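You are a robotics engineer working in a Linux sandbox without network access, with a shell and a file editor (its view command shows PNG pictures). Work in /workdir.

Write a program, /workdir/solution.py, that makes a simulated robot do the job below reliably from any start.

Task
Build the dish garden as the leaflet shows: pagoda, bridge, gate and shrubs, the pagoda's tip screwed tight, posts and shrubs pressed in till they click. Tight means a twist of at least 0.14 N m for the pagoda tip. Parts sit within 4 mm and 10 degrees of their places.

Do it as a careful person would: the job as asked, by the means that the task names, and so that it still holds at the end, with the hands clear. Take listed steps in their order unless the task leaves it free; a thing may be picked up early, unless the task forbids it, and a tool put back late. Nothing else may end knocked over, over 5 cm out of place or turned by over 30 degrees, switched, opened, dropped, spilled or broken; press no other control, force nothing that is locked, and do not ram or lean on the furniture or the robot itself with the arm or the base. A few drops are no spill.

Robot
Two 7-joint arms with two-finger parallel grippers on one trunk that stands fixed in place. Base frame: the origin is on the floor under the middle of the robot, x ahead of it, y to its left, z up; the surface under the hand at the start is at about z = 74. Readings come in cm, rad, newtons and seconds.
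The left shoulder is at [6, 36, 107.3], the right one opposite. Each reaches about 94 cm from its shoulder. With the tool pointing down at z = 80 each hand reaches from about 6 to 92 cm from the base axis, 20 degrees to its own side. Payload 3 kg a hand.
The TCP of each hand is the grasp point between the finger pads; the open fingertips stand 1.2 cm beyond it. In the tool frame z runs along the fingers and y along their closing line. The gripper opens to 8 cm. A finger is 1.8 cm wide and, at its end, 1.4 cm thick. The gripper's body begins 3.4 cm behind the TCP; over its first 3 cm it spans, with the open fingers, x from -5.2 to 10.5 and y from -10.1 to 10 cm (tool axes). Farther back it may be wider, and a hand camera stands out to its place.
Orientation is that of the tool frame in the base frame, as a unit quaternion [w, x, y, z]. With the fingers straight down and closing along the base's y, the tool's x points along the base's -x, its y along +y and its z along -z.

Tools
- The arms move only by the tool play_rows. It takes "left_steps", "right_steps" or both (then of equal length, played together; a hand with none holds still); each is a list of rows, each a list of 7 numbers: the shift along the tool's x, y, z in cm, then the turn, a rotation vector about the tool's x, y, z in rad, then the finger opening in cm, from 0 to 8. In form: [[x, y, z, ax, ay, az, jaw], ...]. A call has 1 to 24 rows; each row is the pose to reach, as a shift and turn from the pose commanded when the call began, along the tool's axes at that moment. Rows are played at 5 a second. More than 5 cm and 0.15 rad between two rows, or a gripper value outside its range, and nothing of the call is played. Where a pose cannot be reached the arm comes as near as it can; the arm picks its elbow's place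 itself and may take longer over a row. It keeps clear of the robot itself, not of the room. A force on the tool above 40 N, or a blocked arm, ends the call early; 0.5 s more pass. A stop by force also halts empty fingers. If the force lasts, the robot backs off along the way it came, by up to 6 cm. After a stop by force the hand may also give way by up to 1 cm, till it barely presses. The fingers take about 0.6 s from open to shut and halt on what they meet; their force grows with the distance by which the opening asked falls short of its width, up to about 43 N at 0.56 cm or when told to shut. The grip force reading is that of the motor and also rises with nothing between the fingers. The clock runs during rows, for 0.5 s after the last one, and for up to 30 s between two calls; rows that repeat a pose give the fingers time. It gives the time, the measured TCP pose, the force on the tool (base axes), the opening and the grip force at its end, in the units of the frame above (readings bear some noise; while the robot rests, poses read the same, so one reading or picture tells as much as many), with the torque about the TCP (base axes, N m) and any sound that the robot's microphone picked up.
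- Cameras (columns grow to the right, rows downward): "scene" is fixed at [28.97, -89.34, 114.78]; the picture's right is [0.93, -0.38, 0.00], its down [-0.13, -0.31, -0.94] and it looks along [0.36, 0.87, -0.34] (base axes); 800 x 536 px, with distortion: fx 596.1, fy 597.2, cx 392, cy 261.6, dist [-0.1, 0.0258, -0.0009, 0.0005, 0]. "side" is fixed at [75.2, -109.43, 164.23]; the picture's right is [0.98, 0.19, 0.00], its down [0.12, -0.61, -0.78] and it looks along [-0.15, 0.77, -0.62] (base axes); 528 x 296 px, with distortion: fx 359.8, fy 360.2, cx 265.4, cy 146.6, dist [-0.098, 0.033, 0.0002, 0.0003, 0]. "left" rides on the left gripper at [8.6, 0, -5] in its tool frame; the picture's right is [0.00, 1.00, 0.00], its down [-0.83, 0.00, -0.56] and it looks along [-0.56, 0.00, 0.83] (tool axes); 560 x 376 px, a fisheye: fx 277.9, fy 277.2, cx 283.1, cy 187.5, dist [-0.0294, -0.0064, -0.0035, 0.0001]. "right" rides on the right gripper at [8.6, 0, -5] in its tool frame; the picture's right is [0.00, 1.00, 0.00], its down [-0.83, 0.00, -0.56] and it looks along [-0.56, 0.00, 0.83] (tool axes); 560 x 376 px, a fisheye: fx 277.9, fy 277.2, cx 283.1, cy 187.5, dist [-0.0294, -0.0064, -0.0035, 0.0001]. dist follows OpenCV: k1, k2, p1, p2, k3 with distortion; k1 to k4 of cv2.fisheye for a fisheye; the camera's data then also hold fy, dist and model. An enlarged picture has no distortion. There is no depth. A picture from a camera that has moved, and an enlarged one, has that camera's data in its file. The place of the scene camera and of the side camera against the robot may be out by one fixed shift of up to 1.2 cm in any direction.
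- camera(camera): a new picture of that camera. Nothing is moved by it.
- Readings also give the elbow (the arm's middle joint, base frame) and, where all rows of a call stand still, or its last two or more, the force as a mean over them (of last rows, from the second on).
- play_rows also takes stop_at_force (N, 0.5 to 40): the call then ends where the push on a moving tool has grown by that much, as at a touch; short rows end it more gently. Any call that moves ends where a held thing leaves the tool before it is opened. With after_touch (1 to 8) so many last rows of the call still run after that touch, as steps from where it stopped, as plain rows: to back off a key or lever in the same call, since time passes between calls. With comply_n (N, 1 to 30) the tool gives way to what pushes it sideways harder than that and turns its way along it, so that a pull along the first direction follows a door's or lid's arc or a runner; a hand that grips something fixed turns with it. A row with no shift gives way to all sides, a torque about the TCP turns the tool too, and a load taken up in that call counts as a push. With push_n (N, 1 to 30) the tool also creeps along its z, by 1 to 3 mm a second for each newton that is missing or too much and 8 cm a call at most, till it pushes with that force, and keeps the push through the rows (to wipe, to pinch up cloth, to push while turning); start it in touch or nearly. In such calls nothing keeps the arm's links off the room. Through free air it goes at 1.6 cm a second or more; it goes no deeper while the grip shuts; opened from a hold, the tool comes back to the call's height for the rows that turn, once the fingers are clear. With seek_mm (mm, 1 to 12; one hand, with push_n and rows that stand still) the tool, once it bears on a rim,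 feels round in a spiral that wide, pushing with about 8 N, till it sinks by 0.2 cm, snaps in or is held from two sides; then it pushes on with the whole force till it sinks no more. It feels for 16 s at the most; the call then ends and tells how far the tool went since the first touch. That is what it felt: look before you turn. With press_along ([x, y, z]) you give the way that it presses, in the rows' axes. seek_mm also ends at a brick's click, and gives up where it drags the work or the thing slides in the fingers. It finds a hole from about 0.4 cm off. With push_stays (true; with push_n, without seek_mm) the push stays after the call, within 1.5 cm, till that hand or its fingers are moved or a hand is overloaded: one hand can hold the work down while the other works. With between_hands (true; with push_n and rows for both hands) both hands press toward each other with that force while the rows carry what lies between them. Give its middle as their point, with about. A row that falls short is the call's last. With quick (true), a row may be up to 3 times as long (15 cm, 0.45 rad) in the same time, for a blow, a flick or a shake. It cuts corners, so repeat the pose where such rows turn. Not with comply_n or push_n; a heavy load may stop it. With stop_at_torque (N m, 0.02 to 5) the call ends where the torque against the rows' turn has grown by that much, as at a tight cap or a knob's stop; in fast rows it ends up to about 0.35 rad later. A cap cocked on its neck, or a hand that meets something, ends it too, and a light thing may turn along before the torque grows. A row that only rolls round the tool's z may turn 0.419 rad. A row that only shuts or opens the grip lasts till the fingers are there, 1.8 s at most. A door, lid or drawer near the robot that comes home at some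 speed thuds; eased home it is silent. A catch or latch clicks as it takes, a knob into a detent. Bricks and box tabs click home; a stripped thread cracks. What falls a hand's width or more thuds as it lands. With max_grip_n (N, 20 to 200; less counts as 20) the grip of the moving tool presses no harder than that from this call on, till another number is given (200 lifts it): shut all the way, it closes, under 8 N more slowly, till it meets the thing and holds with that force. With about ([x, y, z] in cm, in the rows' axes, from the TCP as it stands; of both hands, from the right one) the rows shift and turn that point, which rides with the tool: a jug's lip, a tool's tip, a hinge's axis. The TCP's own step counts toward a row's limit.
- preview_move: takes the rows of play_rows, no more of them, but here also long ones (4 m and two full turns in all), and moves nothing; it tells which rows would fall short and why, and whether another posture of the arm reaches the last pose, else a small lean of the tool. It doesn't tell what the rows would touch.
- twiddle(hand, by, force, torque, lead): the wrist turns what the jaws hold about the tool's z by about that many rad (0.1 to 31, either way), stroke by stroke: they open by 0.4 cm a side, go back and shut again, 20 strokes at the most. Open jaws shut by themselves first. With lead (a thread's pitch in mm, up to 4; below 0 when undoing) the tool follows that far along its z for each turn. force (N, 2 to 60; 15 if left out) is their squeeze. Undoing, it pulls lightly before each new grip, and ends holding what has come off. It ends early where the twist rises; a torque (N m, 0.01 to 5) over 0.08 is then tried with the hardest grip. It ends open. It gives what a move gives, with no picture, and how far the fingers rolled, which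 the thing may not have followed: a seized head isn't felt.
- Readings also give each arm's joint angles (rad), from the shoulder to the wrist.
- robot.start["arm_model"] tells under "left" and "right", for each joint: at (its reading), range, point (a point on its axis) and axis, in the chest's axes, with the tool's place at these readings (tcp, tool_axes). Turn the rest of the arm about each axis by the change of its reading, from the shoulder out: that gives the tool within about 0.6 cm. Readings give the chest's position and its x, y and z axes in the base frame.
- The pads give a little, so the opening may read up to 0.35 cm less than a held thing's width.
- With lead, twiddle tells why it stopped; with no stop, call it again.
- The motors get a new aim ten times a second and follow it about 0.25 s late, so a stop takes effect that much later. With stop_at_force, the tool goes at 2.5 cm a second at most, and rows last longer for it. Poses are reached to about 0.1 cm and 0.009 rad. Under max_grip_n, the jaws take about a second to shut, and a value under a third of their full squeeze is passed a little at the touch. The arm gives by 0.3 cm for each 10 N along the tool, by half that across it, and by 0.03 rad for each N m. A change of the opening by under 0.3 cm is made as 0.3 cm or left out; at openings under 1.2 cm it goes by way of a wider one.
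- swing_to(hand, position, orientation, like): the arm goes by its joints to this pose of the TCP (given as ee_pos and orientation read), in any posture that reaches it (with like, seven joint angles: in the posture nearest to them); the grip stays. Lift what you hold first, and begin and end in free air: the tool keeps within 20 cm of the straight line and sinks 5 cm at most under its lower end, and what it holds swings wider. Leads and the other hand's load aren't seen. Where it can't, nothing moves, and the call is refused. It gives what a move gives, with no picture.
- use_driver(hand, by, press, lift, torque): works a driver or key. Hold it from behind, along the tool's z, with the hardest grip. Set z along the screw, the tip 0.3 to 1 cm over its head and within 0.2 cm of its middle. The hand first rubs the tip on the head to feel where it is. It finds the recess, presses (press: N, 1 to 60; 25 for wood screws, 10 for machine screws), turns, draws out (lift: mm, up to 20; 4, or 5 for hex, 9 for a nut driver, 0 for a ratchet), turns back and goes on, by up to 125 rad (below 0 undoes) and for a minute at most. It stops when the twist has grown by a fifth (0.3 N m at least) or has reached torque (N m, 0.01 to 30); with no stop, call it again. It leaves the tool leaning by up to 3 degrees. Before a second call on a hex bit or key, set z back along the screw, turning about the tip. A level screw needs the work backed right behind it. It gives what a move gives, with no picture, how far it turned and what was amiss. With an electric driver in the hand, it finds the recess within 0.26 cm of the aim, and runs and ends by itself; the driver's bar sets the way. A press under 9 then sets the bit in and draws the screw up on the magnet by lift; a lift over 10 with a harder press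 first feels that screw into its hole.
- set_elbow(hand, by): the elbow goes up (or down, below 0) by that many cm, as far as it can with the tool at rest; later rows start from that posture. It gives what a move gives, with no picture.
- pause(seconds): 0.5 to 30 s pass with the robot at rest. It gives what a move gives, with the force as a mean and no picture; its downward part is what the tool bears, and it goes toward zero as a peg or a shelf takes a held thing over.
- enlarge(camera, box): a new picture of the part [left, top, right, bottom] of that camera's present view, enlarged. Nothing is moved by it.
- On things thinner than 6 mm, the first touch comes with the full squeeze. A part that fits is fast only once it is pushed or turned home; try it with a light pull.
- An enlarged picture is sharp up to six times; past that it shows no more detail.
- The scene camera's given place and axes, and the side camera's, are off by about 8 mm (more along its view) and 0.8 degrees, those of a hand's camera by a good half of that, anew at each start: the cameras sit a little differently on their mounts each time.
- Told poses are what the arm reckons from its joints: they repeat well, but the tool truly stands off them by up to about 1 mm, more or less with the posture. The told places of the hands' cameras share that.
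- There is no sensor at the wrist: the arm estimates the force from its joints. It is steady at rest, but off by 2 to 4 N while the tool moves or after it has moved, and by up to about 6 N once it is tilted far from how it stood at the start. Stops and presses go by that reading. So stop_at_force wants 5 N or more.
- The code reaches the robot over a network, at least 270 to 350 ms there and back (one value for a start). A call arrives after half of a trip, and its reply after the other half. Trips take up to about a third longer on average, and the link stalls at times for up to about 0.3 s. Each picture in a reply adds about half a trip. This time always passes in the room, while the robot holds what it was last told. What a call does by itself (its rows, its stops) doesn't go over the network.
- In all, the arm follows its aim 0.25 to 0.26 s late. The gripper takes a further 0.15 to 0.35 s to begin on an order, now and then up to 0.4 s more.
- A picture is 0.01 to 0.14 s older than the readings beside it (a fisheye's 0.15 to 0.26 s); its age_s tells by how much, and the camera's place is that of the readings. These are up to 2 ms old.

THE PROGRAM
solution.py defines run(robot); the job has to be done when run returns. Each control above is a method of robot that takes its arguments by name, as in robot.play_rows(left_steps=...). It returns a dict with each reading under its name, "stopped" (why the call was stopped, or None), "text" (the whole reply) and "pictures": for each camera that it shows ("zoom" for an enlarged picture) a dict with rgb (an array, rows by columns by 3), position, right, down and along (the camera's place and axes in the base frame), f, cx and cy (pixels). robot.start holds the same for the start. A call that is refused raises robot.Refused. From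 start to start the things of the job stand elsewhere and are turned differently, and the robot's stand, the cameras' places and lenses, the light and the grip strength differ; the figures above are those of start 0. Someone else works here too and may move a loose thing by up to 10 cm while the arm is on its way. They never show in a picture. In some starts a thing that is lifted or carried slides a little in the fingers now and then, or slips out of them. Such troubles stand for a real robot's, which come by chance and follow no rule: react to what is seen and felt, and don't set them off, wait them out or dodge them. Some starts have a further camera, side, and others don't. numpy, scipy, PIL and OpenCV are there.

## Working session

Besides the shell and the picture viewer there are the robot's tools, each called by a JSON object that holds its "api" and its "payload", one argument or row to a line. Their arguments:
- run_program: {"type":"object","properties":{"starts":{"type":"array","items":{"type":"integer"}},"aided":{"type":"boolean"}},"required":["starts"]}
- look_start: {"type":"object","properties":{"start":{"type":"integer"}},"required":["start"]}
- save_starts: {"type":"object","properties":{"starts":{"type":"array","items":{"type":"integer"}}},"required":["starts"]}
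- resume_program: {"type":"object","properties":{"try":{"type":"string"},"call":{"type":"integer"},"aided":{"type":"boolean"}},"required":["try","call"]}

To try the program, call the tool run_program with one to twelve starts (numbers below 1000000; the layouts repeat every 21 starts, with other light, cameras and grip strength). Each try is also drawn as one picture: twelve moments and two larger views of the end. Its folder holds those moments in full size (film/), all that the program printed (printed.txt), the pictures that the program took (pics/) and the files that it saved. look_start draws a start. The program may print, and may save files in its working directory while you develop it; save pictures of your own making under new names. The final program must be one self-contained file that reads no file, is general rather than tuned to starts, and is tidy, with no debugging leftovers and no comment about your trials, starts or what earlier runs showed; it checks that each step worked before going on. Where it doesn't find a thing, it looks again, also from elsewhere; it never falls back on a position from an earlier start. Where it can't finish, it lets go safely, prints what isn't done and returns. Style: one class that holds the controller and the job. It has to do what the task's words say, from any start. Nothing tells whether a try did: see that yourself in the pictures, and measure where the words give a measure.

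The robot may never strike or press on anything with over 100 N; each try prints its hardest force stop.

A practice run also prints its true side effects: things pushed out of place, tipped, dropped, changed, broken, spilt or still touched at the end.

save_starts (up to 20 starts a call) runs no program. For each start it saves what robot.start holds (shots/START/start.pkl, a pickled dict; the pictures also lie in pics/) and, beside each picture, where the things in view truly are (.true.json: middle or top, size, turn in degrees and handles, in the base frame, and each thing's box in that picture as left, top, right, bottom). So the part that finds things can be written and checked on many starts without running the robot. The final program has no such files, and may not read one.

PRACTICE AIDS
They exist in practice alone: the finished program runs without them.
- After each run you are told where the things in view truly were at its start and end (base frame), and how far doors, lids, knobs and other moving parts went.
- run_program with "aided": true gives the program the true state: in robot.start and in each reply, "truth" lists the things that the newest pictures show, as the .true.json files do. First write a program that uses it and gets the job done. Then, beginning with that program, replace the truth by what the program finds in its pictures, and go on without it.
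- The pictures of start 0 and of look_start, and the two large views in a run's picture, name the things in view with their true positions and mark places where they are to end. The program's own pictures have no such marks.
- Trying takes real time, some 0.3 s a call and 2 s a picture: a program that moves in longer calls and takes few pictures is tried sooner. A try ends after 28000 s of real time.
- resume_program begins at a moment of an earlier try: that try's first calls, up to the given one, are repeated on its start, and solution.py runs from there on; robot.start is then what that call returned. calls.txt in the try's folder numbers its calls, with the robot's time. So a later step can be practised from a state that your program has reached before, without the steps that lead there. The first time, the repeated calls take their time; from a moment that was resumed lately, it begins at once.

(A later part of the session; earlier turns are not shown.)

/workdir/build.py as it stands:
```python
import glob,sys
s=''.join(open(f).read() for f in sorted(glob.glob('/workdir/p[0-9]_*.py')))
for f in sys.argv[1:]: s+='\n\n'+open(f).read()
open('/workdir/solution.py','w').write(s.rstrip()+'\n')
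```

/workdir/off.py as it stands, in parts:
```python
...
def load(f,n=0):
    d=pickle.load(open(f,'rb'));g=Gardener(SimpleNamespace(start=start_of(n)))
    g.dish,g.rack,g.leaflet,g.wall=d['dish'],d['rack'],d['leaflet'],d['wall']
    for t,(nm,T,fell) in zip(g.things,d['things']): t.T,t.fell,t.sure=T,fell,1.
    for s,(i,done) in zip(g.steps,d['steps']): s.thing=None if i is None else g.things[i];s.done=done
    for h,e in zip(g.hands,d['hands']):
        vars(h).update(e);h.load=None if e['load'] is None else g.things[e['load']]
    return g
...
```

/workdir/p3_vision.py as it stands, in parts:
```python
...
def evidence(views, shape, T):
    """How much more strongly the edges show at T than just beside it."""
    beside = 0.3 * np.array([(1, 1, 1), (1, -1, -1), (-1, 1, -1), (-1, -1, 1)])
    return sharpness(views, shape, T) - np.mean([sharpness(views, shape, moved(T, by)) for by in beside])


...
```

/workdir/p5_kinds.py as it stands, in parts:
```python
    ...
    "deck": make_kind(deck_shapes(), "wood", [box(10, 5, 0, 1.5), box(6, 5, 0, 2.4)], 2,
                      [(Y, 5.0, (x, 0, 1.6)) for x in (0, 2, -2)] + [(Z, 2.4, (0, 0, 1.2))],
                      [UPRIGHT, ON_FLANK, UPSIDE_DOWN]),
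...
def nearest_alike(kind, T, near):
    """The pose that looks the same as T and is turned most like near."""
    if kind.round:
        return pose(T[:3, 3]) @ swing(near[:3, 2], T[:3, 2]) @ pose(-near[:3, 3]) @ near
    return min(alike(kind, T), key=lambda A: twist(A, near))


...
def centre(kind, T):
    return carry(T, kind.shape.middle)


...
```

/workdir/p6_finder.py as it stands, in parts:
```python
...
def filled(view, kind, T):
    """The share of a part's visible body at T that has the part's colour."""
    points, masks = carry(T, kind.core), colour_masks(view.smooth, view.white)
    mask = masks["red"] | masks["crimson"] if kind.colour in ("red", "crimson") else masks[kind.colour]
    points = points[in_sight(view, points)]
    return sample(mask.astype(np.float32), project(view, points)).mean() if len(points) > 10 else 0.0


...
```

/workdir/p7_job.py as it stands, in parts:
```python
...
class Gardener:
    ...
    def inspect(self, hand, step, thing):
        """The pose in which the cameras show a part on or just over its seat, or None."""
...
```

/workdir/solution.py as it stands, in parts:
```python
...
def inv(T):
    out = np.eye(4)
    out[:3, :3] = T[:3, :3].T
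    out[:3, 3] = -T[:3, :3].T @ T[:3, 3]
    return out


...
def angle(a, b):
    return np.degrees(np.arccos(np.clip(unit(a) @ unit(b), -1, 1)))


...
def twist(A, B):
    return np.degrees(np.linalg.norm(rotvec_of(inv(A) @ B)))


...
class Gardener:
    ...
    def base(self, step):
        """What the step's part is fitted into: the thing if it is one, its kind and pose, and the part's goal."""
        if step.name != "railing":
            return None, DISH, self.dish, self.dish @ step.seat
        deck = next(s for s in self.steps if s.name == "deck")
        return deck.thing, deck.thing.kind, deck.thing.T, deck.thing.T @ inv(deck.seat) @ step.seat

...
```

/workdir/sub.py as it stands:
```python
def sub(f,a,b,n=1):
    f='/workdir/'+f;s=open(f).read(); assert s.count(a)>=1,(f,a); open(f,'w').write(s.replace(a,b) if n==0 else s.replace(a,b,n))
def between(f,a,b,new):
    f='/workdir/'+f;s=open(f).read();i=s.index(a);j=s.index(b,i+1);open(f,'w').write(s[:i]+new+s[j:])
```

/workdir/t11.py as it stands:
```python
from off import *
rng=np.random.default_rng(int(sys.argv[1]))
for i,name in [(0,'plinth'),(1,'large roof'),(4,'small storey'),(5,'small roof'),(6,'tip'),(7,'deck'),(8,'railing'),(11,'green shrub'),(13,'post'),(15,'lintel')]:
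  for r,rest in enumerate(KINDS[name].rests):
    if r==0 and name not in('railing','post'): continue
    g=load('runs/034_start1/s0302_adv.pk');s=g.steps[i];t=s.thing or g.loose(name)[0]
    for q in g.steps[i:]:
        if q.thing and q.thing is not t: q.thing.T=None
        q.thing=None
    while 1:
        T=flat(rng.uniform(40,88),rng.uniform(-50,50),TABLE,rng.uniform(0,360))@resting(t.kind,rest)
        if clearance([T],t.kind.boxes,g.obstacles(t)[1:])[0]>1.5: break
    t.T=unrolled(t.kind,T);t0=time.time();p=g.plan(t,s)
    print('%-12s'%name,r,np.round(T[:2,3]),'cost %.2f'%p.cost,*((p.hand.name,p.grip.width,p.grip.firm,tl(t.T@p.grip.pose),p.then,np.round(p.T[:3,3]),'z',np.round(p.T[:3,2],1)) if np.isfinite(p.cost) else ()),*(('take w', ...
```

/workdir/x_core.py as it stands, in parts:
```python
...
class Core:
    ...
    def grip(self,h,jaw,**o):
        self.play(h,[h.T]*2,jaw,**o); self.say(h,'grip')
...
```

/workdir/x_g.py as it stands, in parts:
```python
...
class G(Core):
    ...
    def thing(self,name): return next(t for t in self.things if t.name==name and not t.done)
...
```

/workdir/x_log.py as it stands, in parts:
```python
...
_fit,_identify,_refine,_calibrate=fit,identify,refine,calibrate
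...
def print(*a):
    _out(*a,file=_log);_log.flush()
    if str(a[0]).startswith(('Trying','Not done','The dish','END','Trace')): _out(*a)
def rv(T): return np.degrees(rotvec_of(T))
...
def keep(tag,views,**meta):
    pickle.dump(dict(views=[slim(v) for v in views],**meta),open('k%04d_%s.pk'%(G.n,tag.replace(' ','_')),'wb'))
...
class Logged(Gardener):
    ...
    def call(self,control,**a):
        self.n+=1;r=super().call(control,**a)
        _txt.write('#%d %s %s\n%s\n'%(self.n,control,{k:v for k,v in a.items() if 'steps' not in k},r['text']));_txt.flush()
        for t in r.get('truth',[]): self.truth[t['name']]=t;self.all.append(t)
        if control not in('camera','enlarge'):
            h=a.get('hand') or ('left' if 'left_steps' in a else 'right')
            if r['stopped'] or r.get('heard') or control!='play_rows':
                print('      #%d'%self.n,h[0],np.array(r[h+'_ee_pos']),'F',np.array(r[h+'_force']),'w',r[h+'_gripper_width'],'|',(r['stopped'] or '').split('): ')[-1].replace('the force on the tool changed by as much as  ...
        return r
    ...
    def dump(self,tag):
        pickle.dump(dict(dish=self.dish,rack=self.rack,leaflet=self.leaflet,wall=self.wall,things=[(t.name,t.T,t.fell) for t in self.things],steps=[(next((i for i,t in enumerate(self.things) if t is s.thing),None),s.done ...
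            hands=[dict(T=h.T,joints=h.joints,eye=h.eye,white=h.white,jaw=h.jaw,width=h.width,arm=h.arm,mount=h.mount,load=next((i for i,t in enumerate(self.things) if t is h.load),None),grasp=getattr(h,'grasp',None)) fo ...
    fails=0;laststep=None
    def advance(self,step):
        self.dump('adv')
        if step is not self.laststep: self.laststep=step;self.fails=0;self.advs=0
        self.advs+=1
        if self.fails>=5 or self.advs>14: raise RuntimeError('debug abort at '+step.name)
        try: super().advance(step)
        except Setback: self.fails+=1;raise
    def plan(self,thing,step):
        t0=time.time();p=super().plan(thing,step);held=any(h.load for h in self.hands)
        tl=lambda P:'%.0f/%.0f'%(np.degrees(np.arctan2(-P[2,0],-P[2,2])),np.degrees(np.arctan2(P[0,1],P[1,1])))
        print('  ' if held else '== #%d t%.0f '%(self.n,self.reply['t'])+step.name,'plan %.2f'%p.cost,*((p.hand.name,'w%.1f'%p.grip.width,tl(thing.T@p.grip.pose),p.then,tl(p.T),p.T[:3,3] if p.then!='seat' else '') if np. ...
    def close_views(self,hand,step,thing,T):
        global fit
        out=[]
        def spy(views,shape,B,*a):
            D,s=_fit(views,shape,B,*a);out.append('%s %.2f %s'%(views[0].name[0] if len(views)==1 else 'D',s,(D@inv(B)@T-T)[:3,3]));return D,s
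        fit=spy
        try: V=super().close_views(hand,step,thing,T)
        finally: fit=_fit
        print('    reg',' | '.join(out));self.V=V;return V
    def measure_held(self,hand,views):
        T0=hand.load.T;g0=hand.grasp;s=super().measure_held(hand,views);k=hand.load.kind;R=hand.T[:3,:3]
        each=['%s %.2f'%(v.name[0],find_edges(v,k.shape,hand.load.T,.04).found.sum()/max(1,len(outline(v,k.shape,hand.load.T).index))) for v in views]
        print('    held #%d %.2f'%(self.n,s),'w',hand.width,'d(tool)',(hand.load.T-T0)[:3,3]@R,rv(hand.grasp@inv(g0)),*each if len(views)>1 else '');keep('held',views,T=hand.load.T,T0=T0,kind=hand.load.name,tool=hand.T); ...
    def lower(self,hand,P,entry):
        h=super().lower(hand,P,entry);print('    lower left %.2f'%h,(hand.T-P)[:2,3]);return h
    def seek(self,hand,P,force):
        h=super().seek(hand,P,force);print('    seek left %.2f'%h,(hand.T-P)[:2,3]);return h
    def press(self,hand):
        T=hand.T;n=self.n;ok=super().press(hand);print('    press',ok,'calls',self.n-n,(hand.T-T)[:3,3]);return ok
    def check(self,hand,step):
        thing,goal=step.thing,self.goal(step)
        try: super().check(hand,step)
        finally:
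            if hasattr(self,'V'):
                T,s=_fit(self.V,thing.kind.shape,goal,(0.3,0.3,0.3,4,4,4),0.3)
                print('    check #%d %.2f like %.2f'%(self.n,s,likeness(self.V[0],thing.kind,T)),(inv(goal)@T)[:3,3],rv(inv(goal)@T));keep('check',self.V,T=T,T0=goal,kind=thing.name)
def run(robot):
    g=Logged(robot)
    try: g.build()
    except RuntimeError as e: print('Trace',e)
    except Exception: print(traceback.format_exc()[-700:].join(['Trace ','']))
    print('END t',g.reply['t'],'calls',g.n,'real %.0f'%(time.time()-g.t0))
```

```bash
cd /workdir && cat > /tmp/e3.py <<'E'
import sys;sys.path.insert(0,'/workdir')
from sub import *
sub('p5_kinds.py',"[(Y, 5.0, (x, 0, 1.6)) for x in (0, 2, -2)] + [(Z, 2.4, (0, 0, 1.2))],","[(Y, 5.0, (x, 0, 1.6)) for x in (0, 2, -2)] + [(Z, 2.3, (x, 0, 1.2)) for x in (1.5, -1.5)],")
f='x_log.py'
sub(f,"p.T[:3,3] if p.then!='seat' else '')","p.T[:3,3] if p.then!='seat' else '','' if p.grip.firm else 'ROUGH')")
between(f,"    def close_views(","    def lower(",'''    def close_views(self,hand,step,thing,T):
        global fit
        out=[]
        def spy(views,shape,B,*a):
            D,s=_fit(views,shape,B,*a);out.append('%s %.2f %s'%(views[0].name[0] if len(views)==1 else 'D',evidence(views,shape,D),(D@inv(B)@T-T)[:3,3]));return D,s
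        fit=spy
        try: V=super().close_views(hand,step,thing,T)
        finally:
            fit=_fit;print('    reg',' | '.join(out),'ang %.0f'%angle(*[T[:3,3]-(h.T@h.mount)[:3,3] for h in self.hands]))
        self.V=V;self.B=self.base(step)[2];return V
    def measure_held(self,hand,views):
        T0=hand.load.T;g0=hand.grasp;s=super().measure_held(hand,views);k=hand.load.kind;R=hand.T[:3,:3]
        print('    held #%d'%self.n,s,*['%s %.2f'%(v.name[0],evidence([v],k.shape,hand.load.T)) for v in views],'w',hand.width,'d(tool)',(hand.load.T-T0)[:3,3]@R,rv(hand.grasp@inv(g0)));keep('held',views,T=hand.load.T,T0=T0,kind=hand.load.name,tool=hand.T,B=self.B if views is getattr(self,'V',0) else None);return s
''')
sub(f,"def seek(self,hand,P,force):\n        h=super().seek(hand,P,force)","def seek(self,hand,P):\n        h=super().seek(hand,P)")
between(f,"    def check(","def run(",'''    def inspect(self,hand,step,thing):
        global best_fit
        bf=best_fit;got=[]
        def spy(*a): got.append(bf(*a));return got[-1]
        best_fit=spy
        try: R=super().inspect(hand,step,thing)
        finally: best_fit=bf
        T,goal,k=got[-1],self.goal(step),thing.kind
        print('    check #%d'%self.n,R is not None,'ev %.2f'%evidence(self.V,k.shape,T),'fill',*['%.2f'%filled(v,k,T) for v in self.V],centre(k,T)-centre(k,goal),'%.1f'%twist(T,nearest_alike(k,goal,T)));keep('check',self.V,T=T,T0=goal,kind=thing.name,B=self.B);return R
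    def withdraw(self,hand):
        n=self.n;super().withdraw(hand);print('    withdraw',hand.name,self.n-n)
    def lose(self,thing,why,fell=False):
        print('    LOSE #%d'%self.n,thing.name,centre(thing.kind,thing.T));super().lose(thing,why,fell)
''')
sub(f,"        if self.fails>=5 or self.advs>14:","        if self.fails>=6 or self.advs>16:")
sub(f,"    g=Logged(robot)\n","    g=globals().get('Dropper',Logged)(robot)\n")
sub(f,"r['stopped'] or r.get('heard') or control!='play_rows':","(r['stopped'] and 'changed by as much' not in r['stopped']) or r.get('heard') or control!='play_rows':")
sub(f,"        h=super().lower(hand,P,entry);print('    lower left %.2f'%h,(hand.T-P)[:2,3]);return h","        n=self.n;h=super().lower(hand,P,entry);print('    lower left %.2f'%h,(hand.T-P)[:2,3],'calls',self.n-n,'F',np.array(self.reply[hand.name+'_force']));return h")
sub(f,"load=next((i for i,t","firm=h.firm,load=next((i for i,t")
E
python3 /tmp/e3.py && python3 t11.py 1 | grep -E "deck|railing|lintel|roof" ; python3 build.py x_log.py && python3 -m pyflakes solution.py 2>&1 | head
```

```text
large roof   1 [ 63. -37.] cost 2.35 right 5.8 True 28/35 seat [ 73. -11.  82.] z [ 0.   0.9 -0.5] 0.2s
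large roof   2 [ 50. -24.] cost 11.75 right 5.8 True -28/-0 hand over [ 52.  -0. 100.] z [-0.2  1.  -0.1] take w 5.8 [-0.2 -1.  -0.1] 5.4s
small roof   1 [ 65. -38.] cost 0.88 right 3.6 True 0/-44 seat [ 73. -11.  89.] z [ 0.  1. -0.] 0.4s
small roof   2 [43. 14.] cost 6.88 left 3.6 True -28/-37 hand over [ 52.   0. 100.] z [-0.2 -1.  -0.1] take w 3.6 [-0.2  1.  -0.1] 6.0s
deck         1 [ 79. -30.] cost 8.17 right 2.3 True 15/-109 hand over [ 51.  -1. 100.] z [-0.4  0.8 -0.5] take w 5.0 [-0.4 -0.8 -0.5] 2.4s
deck         2 [ 49. -42.] cost 6.22 right 5.0 True -28/52 hand over [ 54.  -1. 101.] z [-0.2  1.  -0.1] take w 5.0 [-0.2 -1.  -0.1] 5.4s
railing      0 [ 55. -51.] cost 6.43 right 4.1 True -42/-52 hand over [ 52.  -2. 100.] z [-0.4  0.9 -0.2] take w 0.5 [-0.4 -0.9 -0.2] 1.8s
railing      1 [ 86. -35.] cost 1.34 right 0.5 True -28/-174 seat [67. -0. 81.] z [ 0.  -0.5 -0.9] 0.1s
lintel       1 [ 47. -13.] cost 6.74 right 1.4 True -42/-114 hand over [ 52.  -2. 101.] z [-0.5  0.8 -0.3] take w 2.0 [-0.5 -0.8 -0.3] 6.3s
python3.13: No module named pyflakes
```

{"api": "run_program", "payload": {
  "starts": [0,1,2,3,4,5,7,11],
  "aided": true
}}

```text
start 0: the program ran to its end; ended at 2298 s after 928 calls; force stops 0; side effects: garden green2 is still touched; picture: runs/035_start0/film.png
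truly, at the start (base frame, cm): garden dish middle [68.6, -2.3, 82.4], turned -91.0 degrees; pagoda plinth middle [64.4, -32.6, 75.7], turned 146.0 degrees; large roof middle [90.1, -35.1, 75.0], turned 176.0 degrees; large storey middle [75.7, -33.7, 74.9], turned -83.0 degrees; medium roof middle [45.0, -28.3, 74.9], turned -12.0 degrees; small storey middle [40.7, -6.8, 74.8], turned -167.0 degrees; small roof middle [69.0, -45.3, 74.8], turned -165.0 degrees; bridge railing middle [67.4, 39.1, 78.0], turned -97.0 degrees; bridge railing middle [66.0, 28.2, 78.0], turned -97.0 degrees; bridge deck middle [47.7, -20.8, 75.2], turned 177.0 degrees; gate lintel middle [49.7, -0.1, 74.7], turned 164.0 degrees; pagoda tip middle [72.2, -23.3, 75.1], turned 1.0 degrees; gate post middle [60.3, 38.5, 79.2], turned 83.0 degrees; gate post middle [59.5, 32.5, 79.2], turned 83.0 degrees; green shrub middle [90.1, 25.0, 75.9], turned 106.0 degrees; red shrub middle [56.6, 41.1, 76.3], turned -148.0 degrees
truly, at the end (base frame, cm): garden dish middle [68.5, -2.4, 82.4], turned -91.0 degrees; pagoda plinth middle [72.4, -11.0, 78.9], turned -91.0 degrees; large roof middle [72.4, -11.0, 81.6], turned 89.0 degrees; large storey middle [72.4, -11.0, 83.6], turned 89.0 degrees; medium roof middle [72.3, -11.0, 85.4], turned 89.0 degrees; small storey middle [72.3, -11.0, 87.2], turned -91.0 degrees; small roof middle [72.3, -11.0, 88.8], turned 179.0 degrees; bridge railing middle [63.4, -1.5, 80.2], turned -91.0 degrees; bridge railing middle [66.8, -1.5, 80.2], turned 89.0 degrees; bridge deck middle [65.1, -1.5, 78.4], turned -91.0 degrees; gate lintel middle [49.7, -0.1, 74.7], turned 164.0 degrees; pagoda tip middle [72.4, -11.0, 91.5], turned -95.0 degrees; gate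 post middle [60.3, 38.5, 79.2], turned 83.0 degrees; gate post middle [59.5, 32.5, 79.2], turned 83.0 degrees; green shrub middle [90.1, 25.0, 75.9], turned 106.0 degrees; red shrub middle [74.4, -0.6, 79.1], turned -16.0 degrees
Trying again: the medium roof does not show clearly in the fingers.
Trying again: the medium roof has turned in the fingers.
Trying again: the tip has turned in the fingers.
Trying again: the green shrub does not show clearly in the fingers.
Trying again: the green shrub does not go in.
Trying again: the green shrub does not go in.
Trying again: the green shrub does not go in.
Trying again: the green shrub does not go in.
Trying again: the green shrub does not go in.
Trace debug abort at green shrub
END t 2297.8 calls 928 real 3487

start 1: the program ran to its end; ended at 570 s after 236 calls; force stops 0; side effects: garden roof2 is still touched; picture: runs/035_start1/film.png
truly, at the start (base frame, cm): garden dish middle [69.0, -2.8, 82.4], turned -89.0 degrees; pagoda plinth middle [78.0, -35.0, 75.7], turned -6.0 degrees; large roof middle [68.3, -28.0, 75.0], turned 139.0 degrees; large storey middle [77.9, -43.6, 74.9], turned 61.0 degrees; medium roof middle [60.0, -53.1, 74.9], turned -151.0 degrees; small storey middle [65.4, -41.1, 74.8], turned 113.0 degrees; small roof middle [82.7, -54.6, 74.8], turned 101.0 degrees; bridge railing middle [74.5, 33.0, 78.0], turned -90.0 degrees; bridge railing middle [74.5, 22.0, 78.0], turned -90.0 degrees; bridge deck middle [47.0, -22.8, 75.2], turned -139.0 degrees; gate lintel middle [49.0, 4.8, 74.7], turned -50.0 degrees; pagoda tip middle [44.2, -4.3, 75.1], turned 42.0 degrees; gate post middle [67.5, 31.5, 79.2], turned 90.0 degrees; gate post middle [67.5, 25.5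, 79.2], turned 90.0 degrees; green shrub middle [86.3, 45.5, 75.9], turned -161.0 degrees; red shrub middle [54.3, 20.5, 75.9], turned -49.0 degrees
truly, at the end (base frame, cm): garden dish middle [69.0, -2.8, 82.4], turned -89.0 degrees; pagoda plinth middle [73.1, -11.3, 78.9], turned -179.0 degrees; large roof middle [73.1, -11.2, 81.6], turned -89.0 degrees; large storey middle [73.1, -11.3, 83.6], turned -89.0 degrees; medium roof middle [72.9, -11.1, 92.1], turned 1.0 degrees; small storey middle [65.4, -41.1, 74.8], turned 113.0 degrees; small roof middle [82.7, -54.6, 74.8], turned 101.0 degrees; bridge railing middle [74.5, 33.0, 78.0], turned -90.0 degrees; bridge railing middle [74.5, 22.0, 78.0], turned -90.0 degrees; bridge deck middle [47.0, -22.8, 75.2], turned -139.0 degrees; gate lintel middle [49.0, 4.8, 74.7], turned -50.0 degrees; pagoda tip middle [44.2, -4.3, 75.1], turned 42.0 degrees; gate post middle [67.5, 31.5, 79.2], turned 90.0 degrees; gate post middle [67.5, 25.5, 79.2], turned 90.0 degrees; green shrub middle [86.3, 45.5, 75.9], turned -161.0 degrees; red shrub middle [54.3, 20.5, 75.9], turned -49.0 degrees
Trying again: the medium roof has turned in the fingers.
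Trying again: the medium roof slipped out of the fingers.
Trying again: the medium roof did not stay as it was put down.
Trying again: the medium roof is no longer where it was.
Trying again: the medium roof is no longer where it was.
Trying again: the medium roof does not show clearly in the fingers.
Trace debug abort at medium roof
END t 568.3 calls 236 real 741

start 2: the program ran to its end; ended at 887 s after 340 calls; force stops 0; side effects: none; picture: runs/035_start2/film.png
truly, at the start (base frame, cm): garden dish middle [71.0, 2.0, 82.4], turned -90.0 degrees; pagoda plinth middle [76.1, -21.5, 75.7], turned -169.0 degrees; large roof middle [40.0, -13.3, 75.0], turned -158.0 degrees; large storey middle [56.2, -19.8, 74.9], turned -44.0 degrees; medium roof middle [51.1, -5.9, 74.9], turned -145.0 degrees; small storey middle [69.8, -30.4, 74.8], turned 38.0 degrees; small roof middle [87.6, -31.2, 74.8], turned -106.0 degrees; bridge railing middle [74.5, 38.0, 78.0], turned -90.0 degrees; bridge railing middle [74.5, 27.0, 78.0], turned -90.0 degrees; bridge deck middle [56.5, 32.8, 75.2], turned 74.0 degrees; gate lintel middle [51.5, 15.2, 74.7], turned -8.0 degrees; pagoda tip middle [65.7, -16.4, 75.1], turned -164.0 degrees; gate post middle [67.5, 36.5, 79.2], turned 90.0 degrees; gate post middle [67.5, 30.5, 79.2], turned 90.0 degrees; green shrub middle [66.6, 50.2, 75.9], turned -24.0 degrees; red shrub middle [89.5, 28.6, 75.9], turned 172.0 degrees
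truly, at the end (base frame, cm): garden dish middle [71.0, 2.0, 82.4], turned -90.0 degrees; pagoda plinth middle [74.9, -6.5, 78.9], turned 180.0 degrees; large roof middle [74.9, -6.5, 81.6], turned 90.0 degrees; large storey middle [74.9, -6.5, 83.6], turned 180.0 degrees; medium roof middle [74.9, -6.5, 85.4], turned -1.0 degrees; small storey middle [75.0, -6.5, 87.2], turned -91.0 degrees; small roof middle [74.9, -6.5, 88.8], turned -91.0 degrees; bridge railing middle [74.5, 38.0, 78.0], turned -90.0 degrees; bridge railing middle [74.5, 27.0, 78.0], turned -90.0 degrees; bridge deck middle [56.5, 32.8, 75.2], turned 74.0 degrees; gate lintel middle [51.5, 15.2, 74.7], turned -8.0 degrees; pagoda tip middle [74.9, -6.5, 91.5], turned 98.0 degrees; gate post middle [67.5, 36.5, 79.2], turned 90.0 degrees; gate post middle [67.5, 30.5, 79.2], turned 90.0 degrees; green shrub middle [66.6, 50.2, 75.9], turned -24.0 degrees; red shrub middle [89.5, 28.6, 75.9], turned 172.0 degrees
Trying again: the tip was not caught.
Trying again: the deck is no longer where it was.
Trying again: the deck is no longer where it was.
Trying again: the deck is no longer where it was.
Trying again: the deck is no longer where it was.
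Trying again: the deck is no longer where it was.
Trying again: the deck is no longer where it was.
Trace debug abort at deck
END t 886.1 calls 340 real 1076

start 3: the program ran to its end; ended at 165 s after 75 calls; force stops 0; side effects: none; picture: runs/035_start3/film.png
truly, at the start (base frame, cm): garden dish middle [60.0, 1.0, 82.4], turned 178.0 degrees; pagoda plinth middle [91.5, -28.4, 75.7], turned -115.0 degrees; large roof middle [82.7, -40.3, 75.0], turned -90.0 degrees; large storey middle [64.4, -14.4, 74.9], turned 123.0 degrees; medium roof middle [73.6, -25.5, 74.9], turned -20.0 degrees; small storey middle [65.7, -26.9, 74.8], turned -104.0 degrees; small roof middle [52.0, -19.4, 74.8], turned -61.0 degrees; bridge railing middle [76.4, 41.1, 78.0], turned -68.0 degrees; bridge railing middle [80.4, 30.9, 78.0], turned -68.0 degrees; bridge deck middle [53.9, -31.0, 75.2], turned 88.0 degrees; gate lintel middle [51.4, 24.6, 74.7], turned -126.0 degrees; pagoda tip middle [73.7, -13.7, 75.1], turned -178.0 degrees; gate post middle [70.4, 37.2, 79.2], turned 112.0 degrees; gate post middle [72.6, 31.6, 79.2], turned 112.0 degrees; green shrub middle [53.1, 37.4, 75.9], turned -67.0 degrees; red shrub middle [71.8, 24.3, 76.3], turned -81.0 degrees
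truly, at the end (base frame, cm): garden dish middle [60.0, 1.0, 82.4], turned 178.0 degrees; pagoda plinth middle [91.5, -28.4, 75.7], turned -115.0 degrees; large roof middle [82.7, -40.3, 75.0], turned -90.0 degrees; large storey middle [64.4, -14.4, 74.9], turned 123.0 degrees; medium roof middle [73.6, -25.5, 74.9], turned -20.0 degrees; small storey middle [65.7, -26.9, 74.8], turned -104.0 degrees; small roof middle [52.0, -19.4, 74.8], turned -61.0 degrees; bridge railing middle [76.4, 41.1, 78.0], turned -68.0 degrees; bridge railing middle [80.4, 30.9, 78.0], turned -68.0 degrees; bridge deck middle [53.9, -31.0, 75.2], turned 88.0 degrees; gate lintel middle [51.4, 24.6, 74.7], turned -126.0 degrees; pagoda tip middle [73.7, -13.7, 75.1], turned -178.0 degrees; gate post middle [70.4, 37.2, 79.2], turned 112.0 degrees; gate post middle [72.6, 31.6, 79.2], turned 112.0 degrees; green shrub middle [53.1, 37.4, 75.9], turned -67.0 degrees; red shrub middle [71.8, 24.3, 76.3], turned -81.0 degrees
Trying again: the right hand did not get to its place.
Trying again: the right hand did not get to its place.
Trying again: the right hand did not get to its place.
Trying again: the right hand did not get to its place.
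Trying again: the right hand did not get to its place.
Trying again: the right hand did not get to its place.
Trace debug abort at plinth
END t 164.3 calls 75 real 249

start 4: the program ran to its end; ended at 793 s after 315 calls; force stops 0; side effects: none; picture: runs/035_start4/film.png
truly, at the start (base frame, cm): garden dish middle [68.5, 3.6, 82.4], turned -83.0 degrees; pagoda plinth middle [52.6, -37.5, 75.7], turned -32.0 degrees; large roof middle [78.6, -25.3, 75.0], turned 115.0 degrees; large storey middle [51.8, -23.1, 74.9], turned -42.0 degrees; medium roof middle [67.8, -29.5, 74.9], turned -96.0 degrees; small storey middle [57.6, -20.9, 74.8], turned 0.0 degrees; small roof middle [72.3, -37.7, 74.8], turned 148.0 degrees; bridge railing middle [71.9, 41.1, 78.0], turned -81.0 degrees; bridge railing middle [73.5, 30.2, 78.0], turned -81.0 degrees; bridge deck middle [49.3, -9.1, 75.2], turned -83.0 degrees; gate lintel middle [42.7, 3.5, 74.7], turned 3.0 degrees; pagoda tip middle [91.0, -26.9, 75.1], turned -90.0 degrees; gate post middle [65.2, 38.6, 79.2], turned 99.0 degrees; gate post middle [66.1, 32.6, 79.2], turned 99.0 degrees; green shrub middle [48.5, 23.2, 75.9], turned 165.0 degrees; red shrub middle [94.3, 29.2, 75.9], turned -16.0 degrees
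truly, at the end (base frame, cm): garden dish middle [68.5, 3.6, 82.4], turned -83.0 degrees; pagoda plinth middle [73.5, -4.4, 78.9], turned -83.0 degrees; large roof middle [73.5, -4.4, 81.6], turned -83.0 degrees; large storey middle [73.5, -4.4, 83.6], turned -83.0 degrees; medium roof middle [73.5, -4.4, 85.4], turned -173.0 degrees; small storey middle [73.5, -4.4, 87.2], turned 5.0 degrees; small roof middle [73.4, -4.3, 88.8], turned 6.0 degrees; bridge railing middle [63.1, 4.1, 80.2], turned -82.0 degrees; bridge railing middle [66.6, 4.5, 80.2], turned 98.0 degrees; bridge deck middle [64.9, 4.2, 78.4], turned -82.0 degrees; gate lintel middle [42.7, 3.5, 74.7], turned 3.0 degrees; pagoda tip middle [73.5, -4.4, 91.5], turned 140.0 degrees; gate post middle [65.4, 38.7, 79.2], turned 97.0 degrees; gate post middle [66.3, 32.7, 79.2], turned 99.0 degrees; green shrub middle [48.5, 23.2, 75.9], turned 165.0 degrees; red shrub middle [94.3, 29.2, 75.9], turned -16.0 degrees
Trying again: the large roof is no longer where it was.
Trying again: the tip did not stay as it was put down.
Trying again: the red shrub can't be reached.
Trying again: the red shrub can't be reached.
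Trying again: the red shrub can't be reached.
Trying again: the red shrub can't be reached.
Trying again: the red shrub can't be reached.
Trying again: the red shrub can't be reached.
Trace debug abort at red shrub
END t 791.3 calls 315 real 948

start 5: the program ran to its end; ended at 346 s after 200 calls; force stops 0; side effects: none; picture: runs/035_start5/film.png
truly, at the start (base frame, cm): garden dish middle [71.7, -9.9, 82.4], turned -88.0 degrees; pagoda plinth middle [51.3, -28.9, 75.7], turned 89.0 degrees; large roof middle [79.5, -59.3, 75.0], turned -92.0 degrees; large storey middle [91.0, -40.2, 74.9], turned -10.0 degrees; medium roof middle [72.2, -37.9, 74.9], turned -107.0 degrees; small storey middle [49.2, -44.0, 74.8], turned -23.0 degrees; small roof middle [70.0, -51.4, 74.8], turned 34.0 degrees; bridge railing middle [74.5, 28.0, 78.0], turned -90.0 degrees; bridge railing middle [74.5, 17.0, 78.0], turned -90.0 degrees; bridge deck middle [52.0, -16.6, 75.2], turned 66.0 degrees; gate lintel middle [47.7, 15.6, 74.7], turned -91.0 degrees; pagoda tip middle [48.2, 3.2, 75.1], turned 4.0 degrees; gate post middle [67.5, 26.5, 79.2], turned 90.0 degrees; gate post middle [67.5, 20.5, 79.2], turned 90.0 degrees; green shrub middle [71.9, 42.9, 75.9], turned -91.0 degrees; red shrub middle [81.0, 39.0, 75.9], turned 60.0 degrees
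truly, at the end (base frame, cm): garden dish middle [71.7, -9.9, 82.4], turned -88.0 degrees; pagoda plinth middle [76.0, -18.3, 78.9], turned -178.0 degrees; large roof middle [79.9, -59.2, 75.1], turned -89.0 degrees; large storey middle [91.0, -40.2, 74.9], turned -10.0 degrees; medium roof middle [72.2, -37.9, 74.9], turned -107.0 degrees; small storey middle [49.2, -44.0, 74.8], turned -23.0 degrees; small roof middle [70.0, -51.4, 74.8], turned 34.0 degrees; bridge railing middle [74.5, 28.0, 78.0], turned -90.0 degrees; bridge railing middle [74.5, 17.0, 78.0], turned -90.0 degrees; bridge deck middle [52.0, -16.6, 75.2], turned 66.0 degrees; gate lintel middle [47.7, 15.6, 74.7], turned -91.0 degrees; pagoda tip middle [48.2, 3.2, 75.1], turned 4.0 degrees; gate post middle [67.5, 26.5, 79.2], turned 90.0 degrees; gate post middle [67.5, 20.5, 79.2], turned 90.0 degrees; green shrub middle [71.9, 42.9, 75.9], turned -91.0 degrees; red shrub middle [81.0, 39.0, 75.9], turned 60.0 degrees
Trying again: the large roof shifted in the fingers.
Trying again: the large roof slipped out of the fingers.
Trying again: the large roof is not in its place.
Trying again: the large roof is no longer where it was.
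Trying again: the large roof is no longer where it was.
Trying again: the large roof is no longer where it was.
Trace debug abort at large roof
END t 345.6 calls 200 real 489

start 7: the program ran to its end; ended at 299 s after 138 calls; force stops 0; side effects: none; picture: runs/035_start7/film.png
truly, at the start (base frame, cm): garden dish middle [73.2, 4.5, 82.4], turned -91.0 degrees; pagoda plinth middle [49.3, -13.6, 75.7], turned -172.0 degrees; large roof middle [50.5, -31.1, 75.0], turned 62.0 degrees; large storey middle [63.6, -29.7, 74.9], turned -72.0 degrees; medium roof middle [71.5, -17.1, 74.9], turned -129.0 degrees; small storey middle [81.3, -13.7, 74.8], turned -176.0 degrees; small roof middle [57.7, -40.5, 74.8], turned 35.0 degrees; bridge railing middle [74.5, 38.0, 78.0], turned -90.0 degrees; bridge railing middle [74.5, 27.0, 78.0], turned -90.0 degrees; bridge deck middle [51.8, -3.3, 75.2], turned -66.0 degrees; gate lintel middle [55.6, 17.5, 74.7], turned 84.0 degrees; pagoda tip middle [55.4, 7.3, 75.1], turned 175.0 degrees; gate post middle [67.5, 36.5, 79.2], turned 90.0 degrees; gate post middle [67.5, 30.5, 79.2], turned 90.0 degrees; green shrub middle [76.1, 51.0, 75.9], turned 76.0 degrees; red shrub middle [86.7, 39.2, 76.3], turned 91.0 degrees
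truly, at the end (base frame, cm): garden dish middle [73.2, 4.5, 82.4], turned -91.0 degrees; pagoda plinth middle [77.0, -4.1, 78.9], turned 89.0 degrees; large roof middle [77.0, -4.1, 81.6], turned -2.0 degrees; large storey middle [77.0, -4.1, 83.6], turned 179.0 degrees; medium roof middle [77.0, -4.1, 85.4], turned 179.0 degrees; small storey middle [81.3, -13.7, 74.8], turned -176.0 degrees; small roof middle [57.7, -40.5, 74.8], turned 35.0 degrees; bridge railing middle [74.5, 38.0, 78.0], turned -90.0 degrees; bridge railing middle [74.5, 27.0, 78.0], turned -90.0 degrees; bridge deck middle [51.8, -3.3, 75.2], turned -66.0 degrees; gate lintel middle [55.6, 17.5, 74.7], turned 84.0 degrees; pagoda tip middle [55.4, 7.3, 75.1], turned 175.0 degrees; gate post middle [67.5, 36.5, 79.2], turned 90.0 degrees; gate post middle [67.5, 30.5, 79.2], turned 90.0 degrees; green shrub middle [76.1, 51.0, 75.9], turned 76.0 degrees; red shrub middle [86.7, 39.2, 76.3], turned 91.0 degrees
Trying again: the small storey can't be reached.
Trying again: the small storey can't be reached.
Trying again: the small storey can't be reached.
Trying again: the small storey can't be reached.
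Trying again: the small storey can't be reached.
Trying again: the small storey can't be reached.
Trace debug abort at small storey
END t 297.5 calls 138 real 431

start 11: the program ran to its end; ended at 694 s after 282 calls; force stops 0; side effects: none; picture: runs/035_start11/film.png
truly, at the start (base frame, cm): garden dish middle [76.4, -1.1, 82.4], turned 98.0 degrees; pagoda plinth middle [55.0, -43.3, 75.7], turned -153.0 degrees; large roof middle [83.6, -23.9, 75.0], turned -177.0 degrees; large storey middle [80.1, -33.1, 74.9], turned -90.0 degrees; medium roof middle [71.7, -22.4, 74.9], turned -129.0 degrees; small storey middle [64.8, -21.8, 74.8], turned 8.0 degrees; small roof middle [90.2, -34.8, 74.8], turned 37.0 degrees; bridge railing middle [87.8, 33.6, 78.0], turned -91.0 degrees; bridge railing middle [87.7, 22.6, 78.0], turned -91.0 degrees; bridge deck middle [51.7, -22.9, 75.2], turned -130.0 degrees; gate lintel middle [50.1, -10.8, 74.7], turned -42.0 degrees; pagoda tip middle [59.7, -5.0, 75.1], turned -139.0 degrees; gate post middle [80.8, 32.2, 79.2], turned 89.0 degrees; gate post middle [80.7, 26.2, 79.2], turned 89.0 degrees; green shrub middle [83.4, 39.5, 76.3], turned 170.0 degrees; red shrub middle [70.0, 33.7, 75.9], turned 169.0 degrees
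truly, at the end (base frame, cm): garden dish middle [76.3, -1.1, 82.4], turned 98.0 degrees; pagoda plinth middle [71.2, 6.7, 78.9], turned 98.0 degrees; large roof middle [71.2, 6.7, 81.6], turned 98.0 degrees; large storey middle [71.2, 6.7, 83.6], turned -82.0 degrees; medium roof middle [71.1, 6.7, 85.4], turned -172.0 degrees; small storey middle [71.1, 6.7, 87.2], turned -172.0 degrees; small roof middle [71.2, 6.7, 88.8], turned 7.0 degrees; bridge railing middle [87.8, 33.6, 78.0], turned -91.0 degrees; bridge railing middle [87.7, 22.6, 78.0], turned -91.0 degrees; bridge deck middle [79.9, -1.7, 78.4], turned 98.0 degrees; gate lintel middle [50.1, -10.8, 74.7], turned -42.0 degrees; pagoda tip middle [71.2, 6.7, 91.5], turned -169.0 degrees; gate post middle [80.8, 32.2, 79.2], turned 89.0 degrees; gate post middle [80.7, 26.2, 79.2], turned 89.0 degrees; green shrub middle [83.4, 39.5, 76.3], turned 170.0 degrees; red shrub middle [70.0, 33.7, 75.9], turned 169.0 degrees
Trying again: the dish does not show clearly.
Trying again: the dish does not show clearly.
Trying again: the railing can't be reached.
Trying again: the railing can't be reached.
Trying again: the railing can't be reached.
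Trying again: the railing can't be reached.
Trying again: the railing can't be reached.
Trying again: the railing can't be reached.
Trace debug abort at railing
END t 693.3 calls 282 real 864
```

```bash
cd /workdir && cat > lg.sh <<'E'
#!/bin/bash
# lg.sh RUN pattern before after
grep -v "ident #" runs/$1/log.txt | sed 's/np.float64//g; s/  */ /g' | grep -m${5:-1} -B$3 -A$4 -E "$2" | cut -c1-170
E
chmod +x lg.sh; ./lg.sh 035_start0 "medium roof does not show" 6 24; echo; ./lg.sh 035_start0 "tip has turned" 6 12; echo;  ./lg.sh 035_start0 "green shrub does not show" 8 40
```

```text
 held #158 True r 0.54 l 0.36 w 4.62 d(tool) [ 0.07 0.07 -0.07] [0.05 0.96 0.05]
 lower left -0.63 [ 0.04 -0.05] calls 2 F [3.2 2.2 2.3]
 reg D 0.41 [ 0.06 -0.03 0. ] | r 0.27 [ 0.07 0.05 -0.02] | l 0.57 [-0.01 0. 0. ] ang 122
 held #167 True r 0.34 l 0.01 w 4.65 d(tool) [ 1.32 -0.03 0.73] [ 0.04 15.5 -0.07]
 reg D 0.38 [-0. -0.01 -0. ] | r 0.27 [ 0.08 0.06 -0.05] | l 0.54 [-0. 0.01 0. ] ang 128
 held #173 False r 0.17 l -0.04 w 4.65 d(tool) [0. 0. 0.] [0. 0. 0.]
Trying again: the medium roof does not show clearly in the fingers.
 plan 3.11 right w4.7 52/-89 rest 32/-180 [ 62.13 -32.99 77.8 ] ROUGH 1.1s
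 confirm #180 medium roof 0.57 d [ 0.13 -0.04 0. ] 0.3
== #180 t410 medium roof plan 0.71 right w4.7 -28/0 seat -48/-89 0.6s
 confirm #184 medium roof 0.55 d [-1.3 0.32 -0. ] 4.7
 held #189 True r 0.13 w 4.65 d(tool) [-0.73 -0.03 0.57] [ -0.02 -25.58 0.04]
 plan 0.75 right w4.7 -28/-4 seat -74/91 0.0s
 reg D 0.36 [-0.02 -0.06 0. ] | r 0.25 [0.03 0.09 0.03] | l 0.49 [ 0.01 -0. 0.08] ang 80
 held #193 True r 0.07 l 0.22 w 4.65 d(tool) [1.18 0. 0.65] [-0.04 38.11 0.06]
 reg D 0.37 [-0.01 -0.02 0. ] | r 0.33 [ 0.02 0.14 -0. ] | l 0.50 [0. 0. 0.07] ang 48
 held #199 True r 0.09 l 0.16 w 4.65 d(tool) [0.65 0.02 0.25] [ 0.06 24. 0.03]
Trying again: the medium roof has turned in the fingers.
 plan 4.11 right w4.7 -35/91 rest -12/0 [ 62.74 -33. 76.02] 1.2s
 confirm #206 medium roof 0.94 d [ 1.19 -0.03 0. ] 3.5
== #206 t474 medium roof plan 1.13 right w4.7 -48/3 seat -48/-89 0.9s
 confirm #208 medium roof 0.90 d [ 0. -0.03 0. ] 0.0
 held #213 True r 0.53 w 4.65 d(tool) [ 0.01 -0.04 -0.04] [ 0.06 -0.4 -0.02]
 plan 0.51 right w4.7 -48/3 seat -48/-89 0.0s
 reg D 0.40 [ 0.01 -0.02 0. ] | r 0.56 [ 0.07 0.11 -0.01] | l 0.48 [-0.01 0. 0.06] ang 76
 held #217 True r 0.50 l 0.00 w 4.65 d(tool) [0.15 0.1 0.11] [0.03 0.12 0.03]
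 lower left 0.01 [ 0. -0.] calls 3 F [0.8 0. 1.2]
 reg D 0.22 [0.08 0.01 0. ] | r 0.65 [0.01 0.16 0.01] | l 0.45 [-0.1 0. 0.05] ang 65
 check #228 True ev 0.42 fill 0.95 0.52 [-0.02 0.02 -0.08] 0.2
== #228 t521 small storey plan 0.87 right w2.3 -28/-13 seat -28/-89 0.8s
 confirm #231 small storey 1.00 d [0.06 0.06 0. ] 0.2

== #287 t655 tip plan 0.46 right w2.1 -15/-35 seat -76/61 0.8s
 confirm #289 tip 0.77 d [-0.19 -0.34 -0. ] 3.2
 held #294 True r 0.22 w 1.98 d(tool) [-0.12 -0. 0.04] [ -0.82 -15.35 -3.2 ]
 plan 0.63 right w2.0 -15/-37 seat -91/62 0.0s
 reg D 0.37 [-0.01 -0.04 -0. ] | r 0.33 [ 0.02 0.01 -0.02] | l 0.40 [-0.01 0.01 -0.01] ang 93
 held #298 True r 0.40 l 0.51 w 1.98 d(tool) [-0.45 0.04 -0.6 ] [ -1.59 -29.04 -3.48]
Trying again: the tip has turned in the fingers.
 plan 3.76 right w2.0 -91/62 rest -30/66 [ 74.2 -42.03 75.75] 1.2s
 confirm #304 tip 0.83 d [-0.05 0.21 0. ] 0.9
== #304 t697 tip plan 0.71 right w2.1 -15/-119 seat 75/-119 0.8s
 confirm #307 tip 0.64 d [ 0.13 -0.24 0. ] 2.5
 held #312 True r 0.66 w 1.98 d(tool) [ 0.04 -0.01 -0.35] [-0.2 13.54 0.83]
 plan 0.59 right w2.0 -15/-122 seat 89/-119 0.0s
 reg D 0.14 [-0.09 0.05 -0. ] | r -0.11 [0. 0. 0.] | l 0.41 [ 0.03 0.01 -0.04] ang 128
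 held #316 True r 0.72 l 0.41 w 1.98 d(tool) [-0.1 -0.02 0.07] [ 0. -0.21 0.1 ]
 lower left 0.76 [0.03 0. ] calls 2 F [0.3 1. 1.1]
 #323 r [ 72.68 -11.34 90.94] F [-0.7 0.2 1.4] w 1.98 | it sank and bears again, or is held from two sid | the right tool went since the first touch: [0.21, 0.02, -0.88]
 seek left -0.13 [0.23 0.01]
 reg D 0.23 [-0.02 0. -0. ] | r 0.00 [ 0. 0. -0.] | l 0.47 [ 0.03 0. -0.02] ang 130

 check #507 True ev 0.23 fill 0.96 0.99 [-0. -0.01 -0.04] 0.9
== #507 t1230 green shrub plan 8.64 left w5.2 28/45 rest 28/151 [43.77 17.28 75.89] ROUGH 3.0s
== #507 t1230 green shrub plan 1.32 left w3.8 15/165 seat -75/-89 0.7s
 confirm #509 green shrub 0.99 d [ 0.03 -0.1 0. ] 0.2
 held #514 True l 0.26 w 3.91 d(tool) [ 0.49 -0. 0.77] [ 0.19 16.73 0.63]
 plan 0.41 left w3.9 15/165 seat -58/-89 0.0s
 reg D 0.48 [-0.03 -0.02 -0. ] | l 0.41 [-0.04 0.05 -0. ] | r 0.57 [ 0.01 -0. -0. ] ang 49
 held #518 False l 0.08 r -0.00 w 3.91 d(tool) [0. 0. 0.] [0. 0. 0.]
Trying again: the green shrub does not show clearly in the fingers.
 plan 2.44 left w3.9 -58/-89 rest 32/-151 [42. 26.46 75.97] ROUGH 1.6s
 confirm #526 green shrub 0.97 d [-0.18 0.06 0. ] 0.0
== #526 t1290 green shrub plan 8.65 left w5.2 28/45 rest 28/151 [37.77 11.28 75.89] ROUGH 3.0s
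== #526 t1290 green shrub plan 0.44 left w3.8 -42/30 seat 48/106 1.8s
 confirm #529 green shrub 0.98 d [-0.23 0.15 0. ] 0.5
 held #534 True l 0.71 w 4.0 d(tool) [ 0.05 -0. 0.03] [-0.27 -0.38 0.3 ]
 plan 0.21 left w4.0 -42/30 seat 48/106 0.0s
 reg D 0.39 [0.01 0. 0. ] | l 0.52 [ 0.04 0.12 -0.06] | r 0.56 [-0. -0.01 0.01] ang 135
 held #538 True l 0.53 r 0.35 w 4.0 d(tool) [-0.02 0.08 0.03] [-0.38 -0.42 0.42]
 lower left 0.16 [0.04 0. ] calls 2 F [-0.9 -2.3 -0.5]
 press False calls 4 [ 0.01 -0.06 -0.02]
 reg D 0.36 [ 0.01 -0.02 -0. ] | l 0.42 [ 0.02 0.08 -0.07] | r 0.56 [ 0.01 0.01 -0.01] ang 134
 held #551 True l 0.59 r 0.32 w 4.0 d(tool) [-0.04 -0.02 0.02] [ 0.26 0.16 -0.29]
 lower left 0.16 [0.02 0.04] calls 3 F [-0.7 -1.7 -1. ]
 press False calls 4 [-0.04 -0.09 0. ]
 reg D 0.38 [ 0. 0. -0.] | l 0.21 [ 0.01 -0.01 -0.03] | r 0.56 [ 0. 0.01 -0.01] ang 134
 held #563 True l 0.54 r 0.34 w 4.0 d(tool) [ 0.04 0.02 -0.02] [ 0.05 0.09 -0.05]
 lower left 1.08 [-0.01 0.02] calls 2 F [-2.1 -1. -2.4]
 #567 l [74.75 7.34 80.62] F [-1.7 -1. -0.7] w 4.0 | it sank and bears again, or is held from two sid | the left tool went since the first touch: [0.05, 0.07, -0.94]
 seek left 0.15 [0.05 0.08]
 press False calls 4 [ 0.02 0.01 -0.01]
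 reg D 0.37 [-0. -0. -0.] | l 0.48 [ 0.02 0.11 -0.06] | r 0.56 [ 0.01 0. -0. ] ang 134
 held #574 True l 0.55 r 0.34 w 4.0 d(tool) [-0.04 -0.04 -0.02] [ 0.37 0.18 -0.4 ]
 lower left 1.21 [-0.04 0.02] calls 2 F [-0.9 -2.3 -0.6]
 #581 l [74.7 7.43 80.6 ] F [-1.5 -2.2 0.3] w 4.0 | it sank and bears again, or is held from two sid | the left tool went since the first touch: [0.0, -0.14, -1.05]
 seek left 0.17 [-0.02 -0.13]
 press False calls 4 [ 0.05 -0.05 -0.01]
 reg D 0.36 [-0.01 0.02 0. ] | l 0.18 [ 0.01 0. -0.01] | r 0.57 [ 0. -0.01 0.01] ang 135
 held #588 True l 0.56 r 0.23 w 4.0 d(tool) [0.05 0.02 0.06] [ 0.1 -1.3 -0.11]
 lower left 0.99 [-0.02 -0.05] calls 2 F [-2.5 -1. -0.9]
 #592 l [74.74 7.41 80.58] F [-1.8 -2.5 0. ] w 4.0 | it sank and bears again, or is held from two sid | the left tool went since the first touch: [-0.01, 0.06, -0.91]
 seek left 0.08 [-0.01 0.03]
 press False calls 4 [ 0.02 -0.03 -0.01]
 reg D 0.40 [ 0.01 -0. 0. ] | l 0.50 [ 0.04 0.1 -0.05] | r 0.57 [-0. -0.01 0.01] ang 134
 held #599 True l 0.61 r 0.35 w 4.0 d(tool) [-0.08 -0.04 -0.04] [ 0.12 0.14 -0.13]
 lower left 0.18 [0.05 0. ] calls 2 F [-0.7 -1.7 -0.7]
 press False calls 4 [-0.02 0. 0. ]
Trying again: the green shrub does not go in.
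 plan 0.28 left w4.0 46/106 seat 47/91 0.0s
 reg D 0.34 [-0.02 -0.01 -0. ] | l 0.44 [ 0.03 0.12 -0.07] | r 0.55 [ 0.01 -0.01 0.01] ang 139
```

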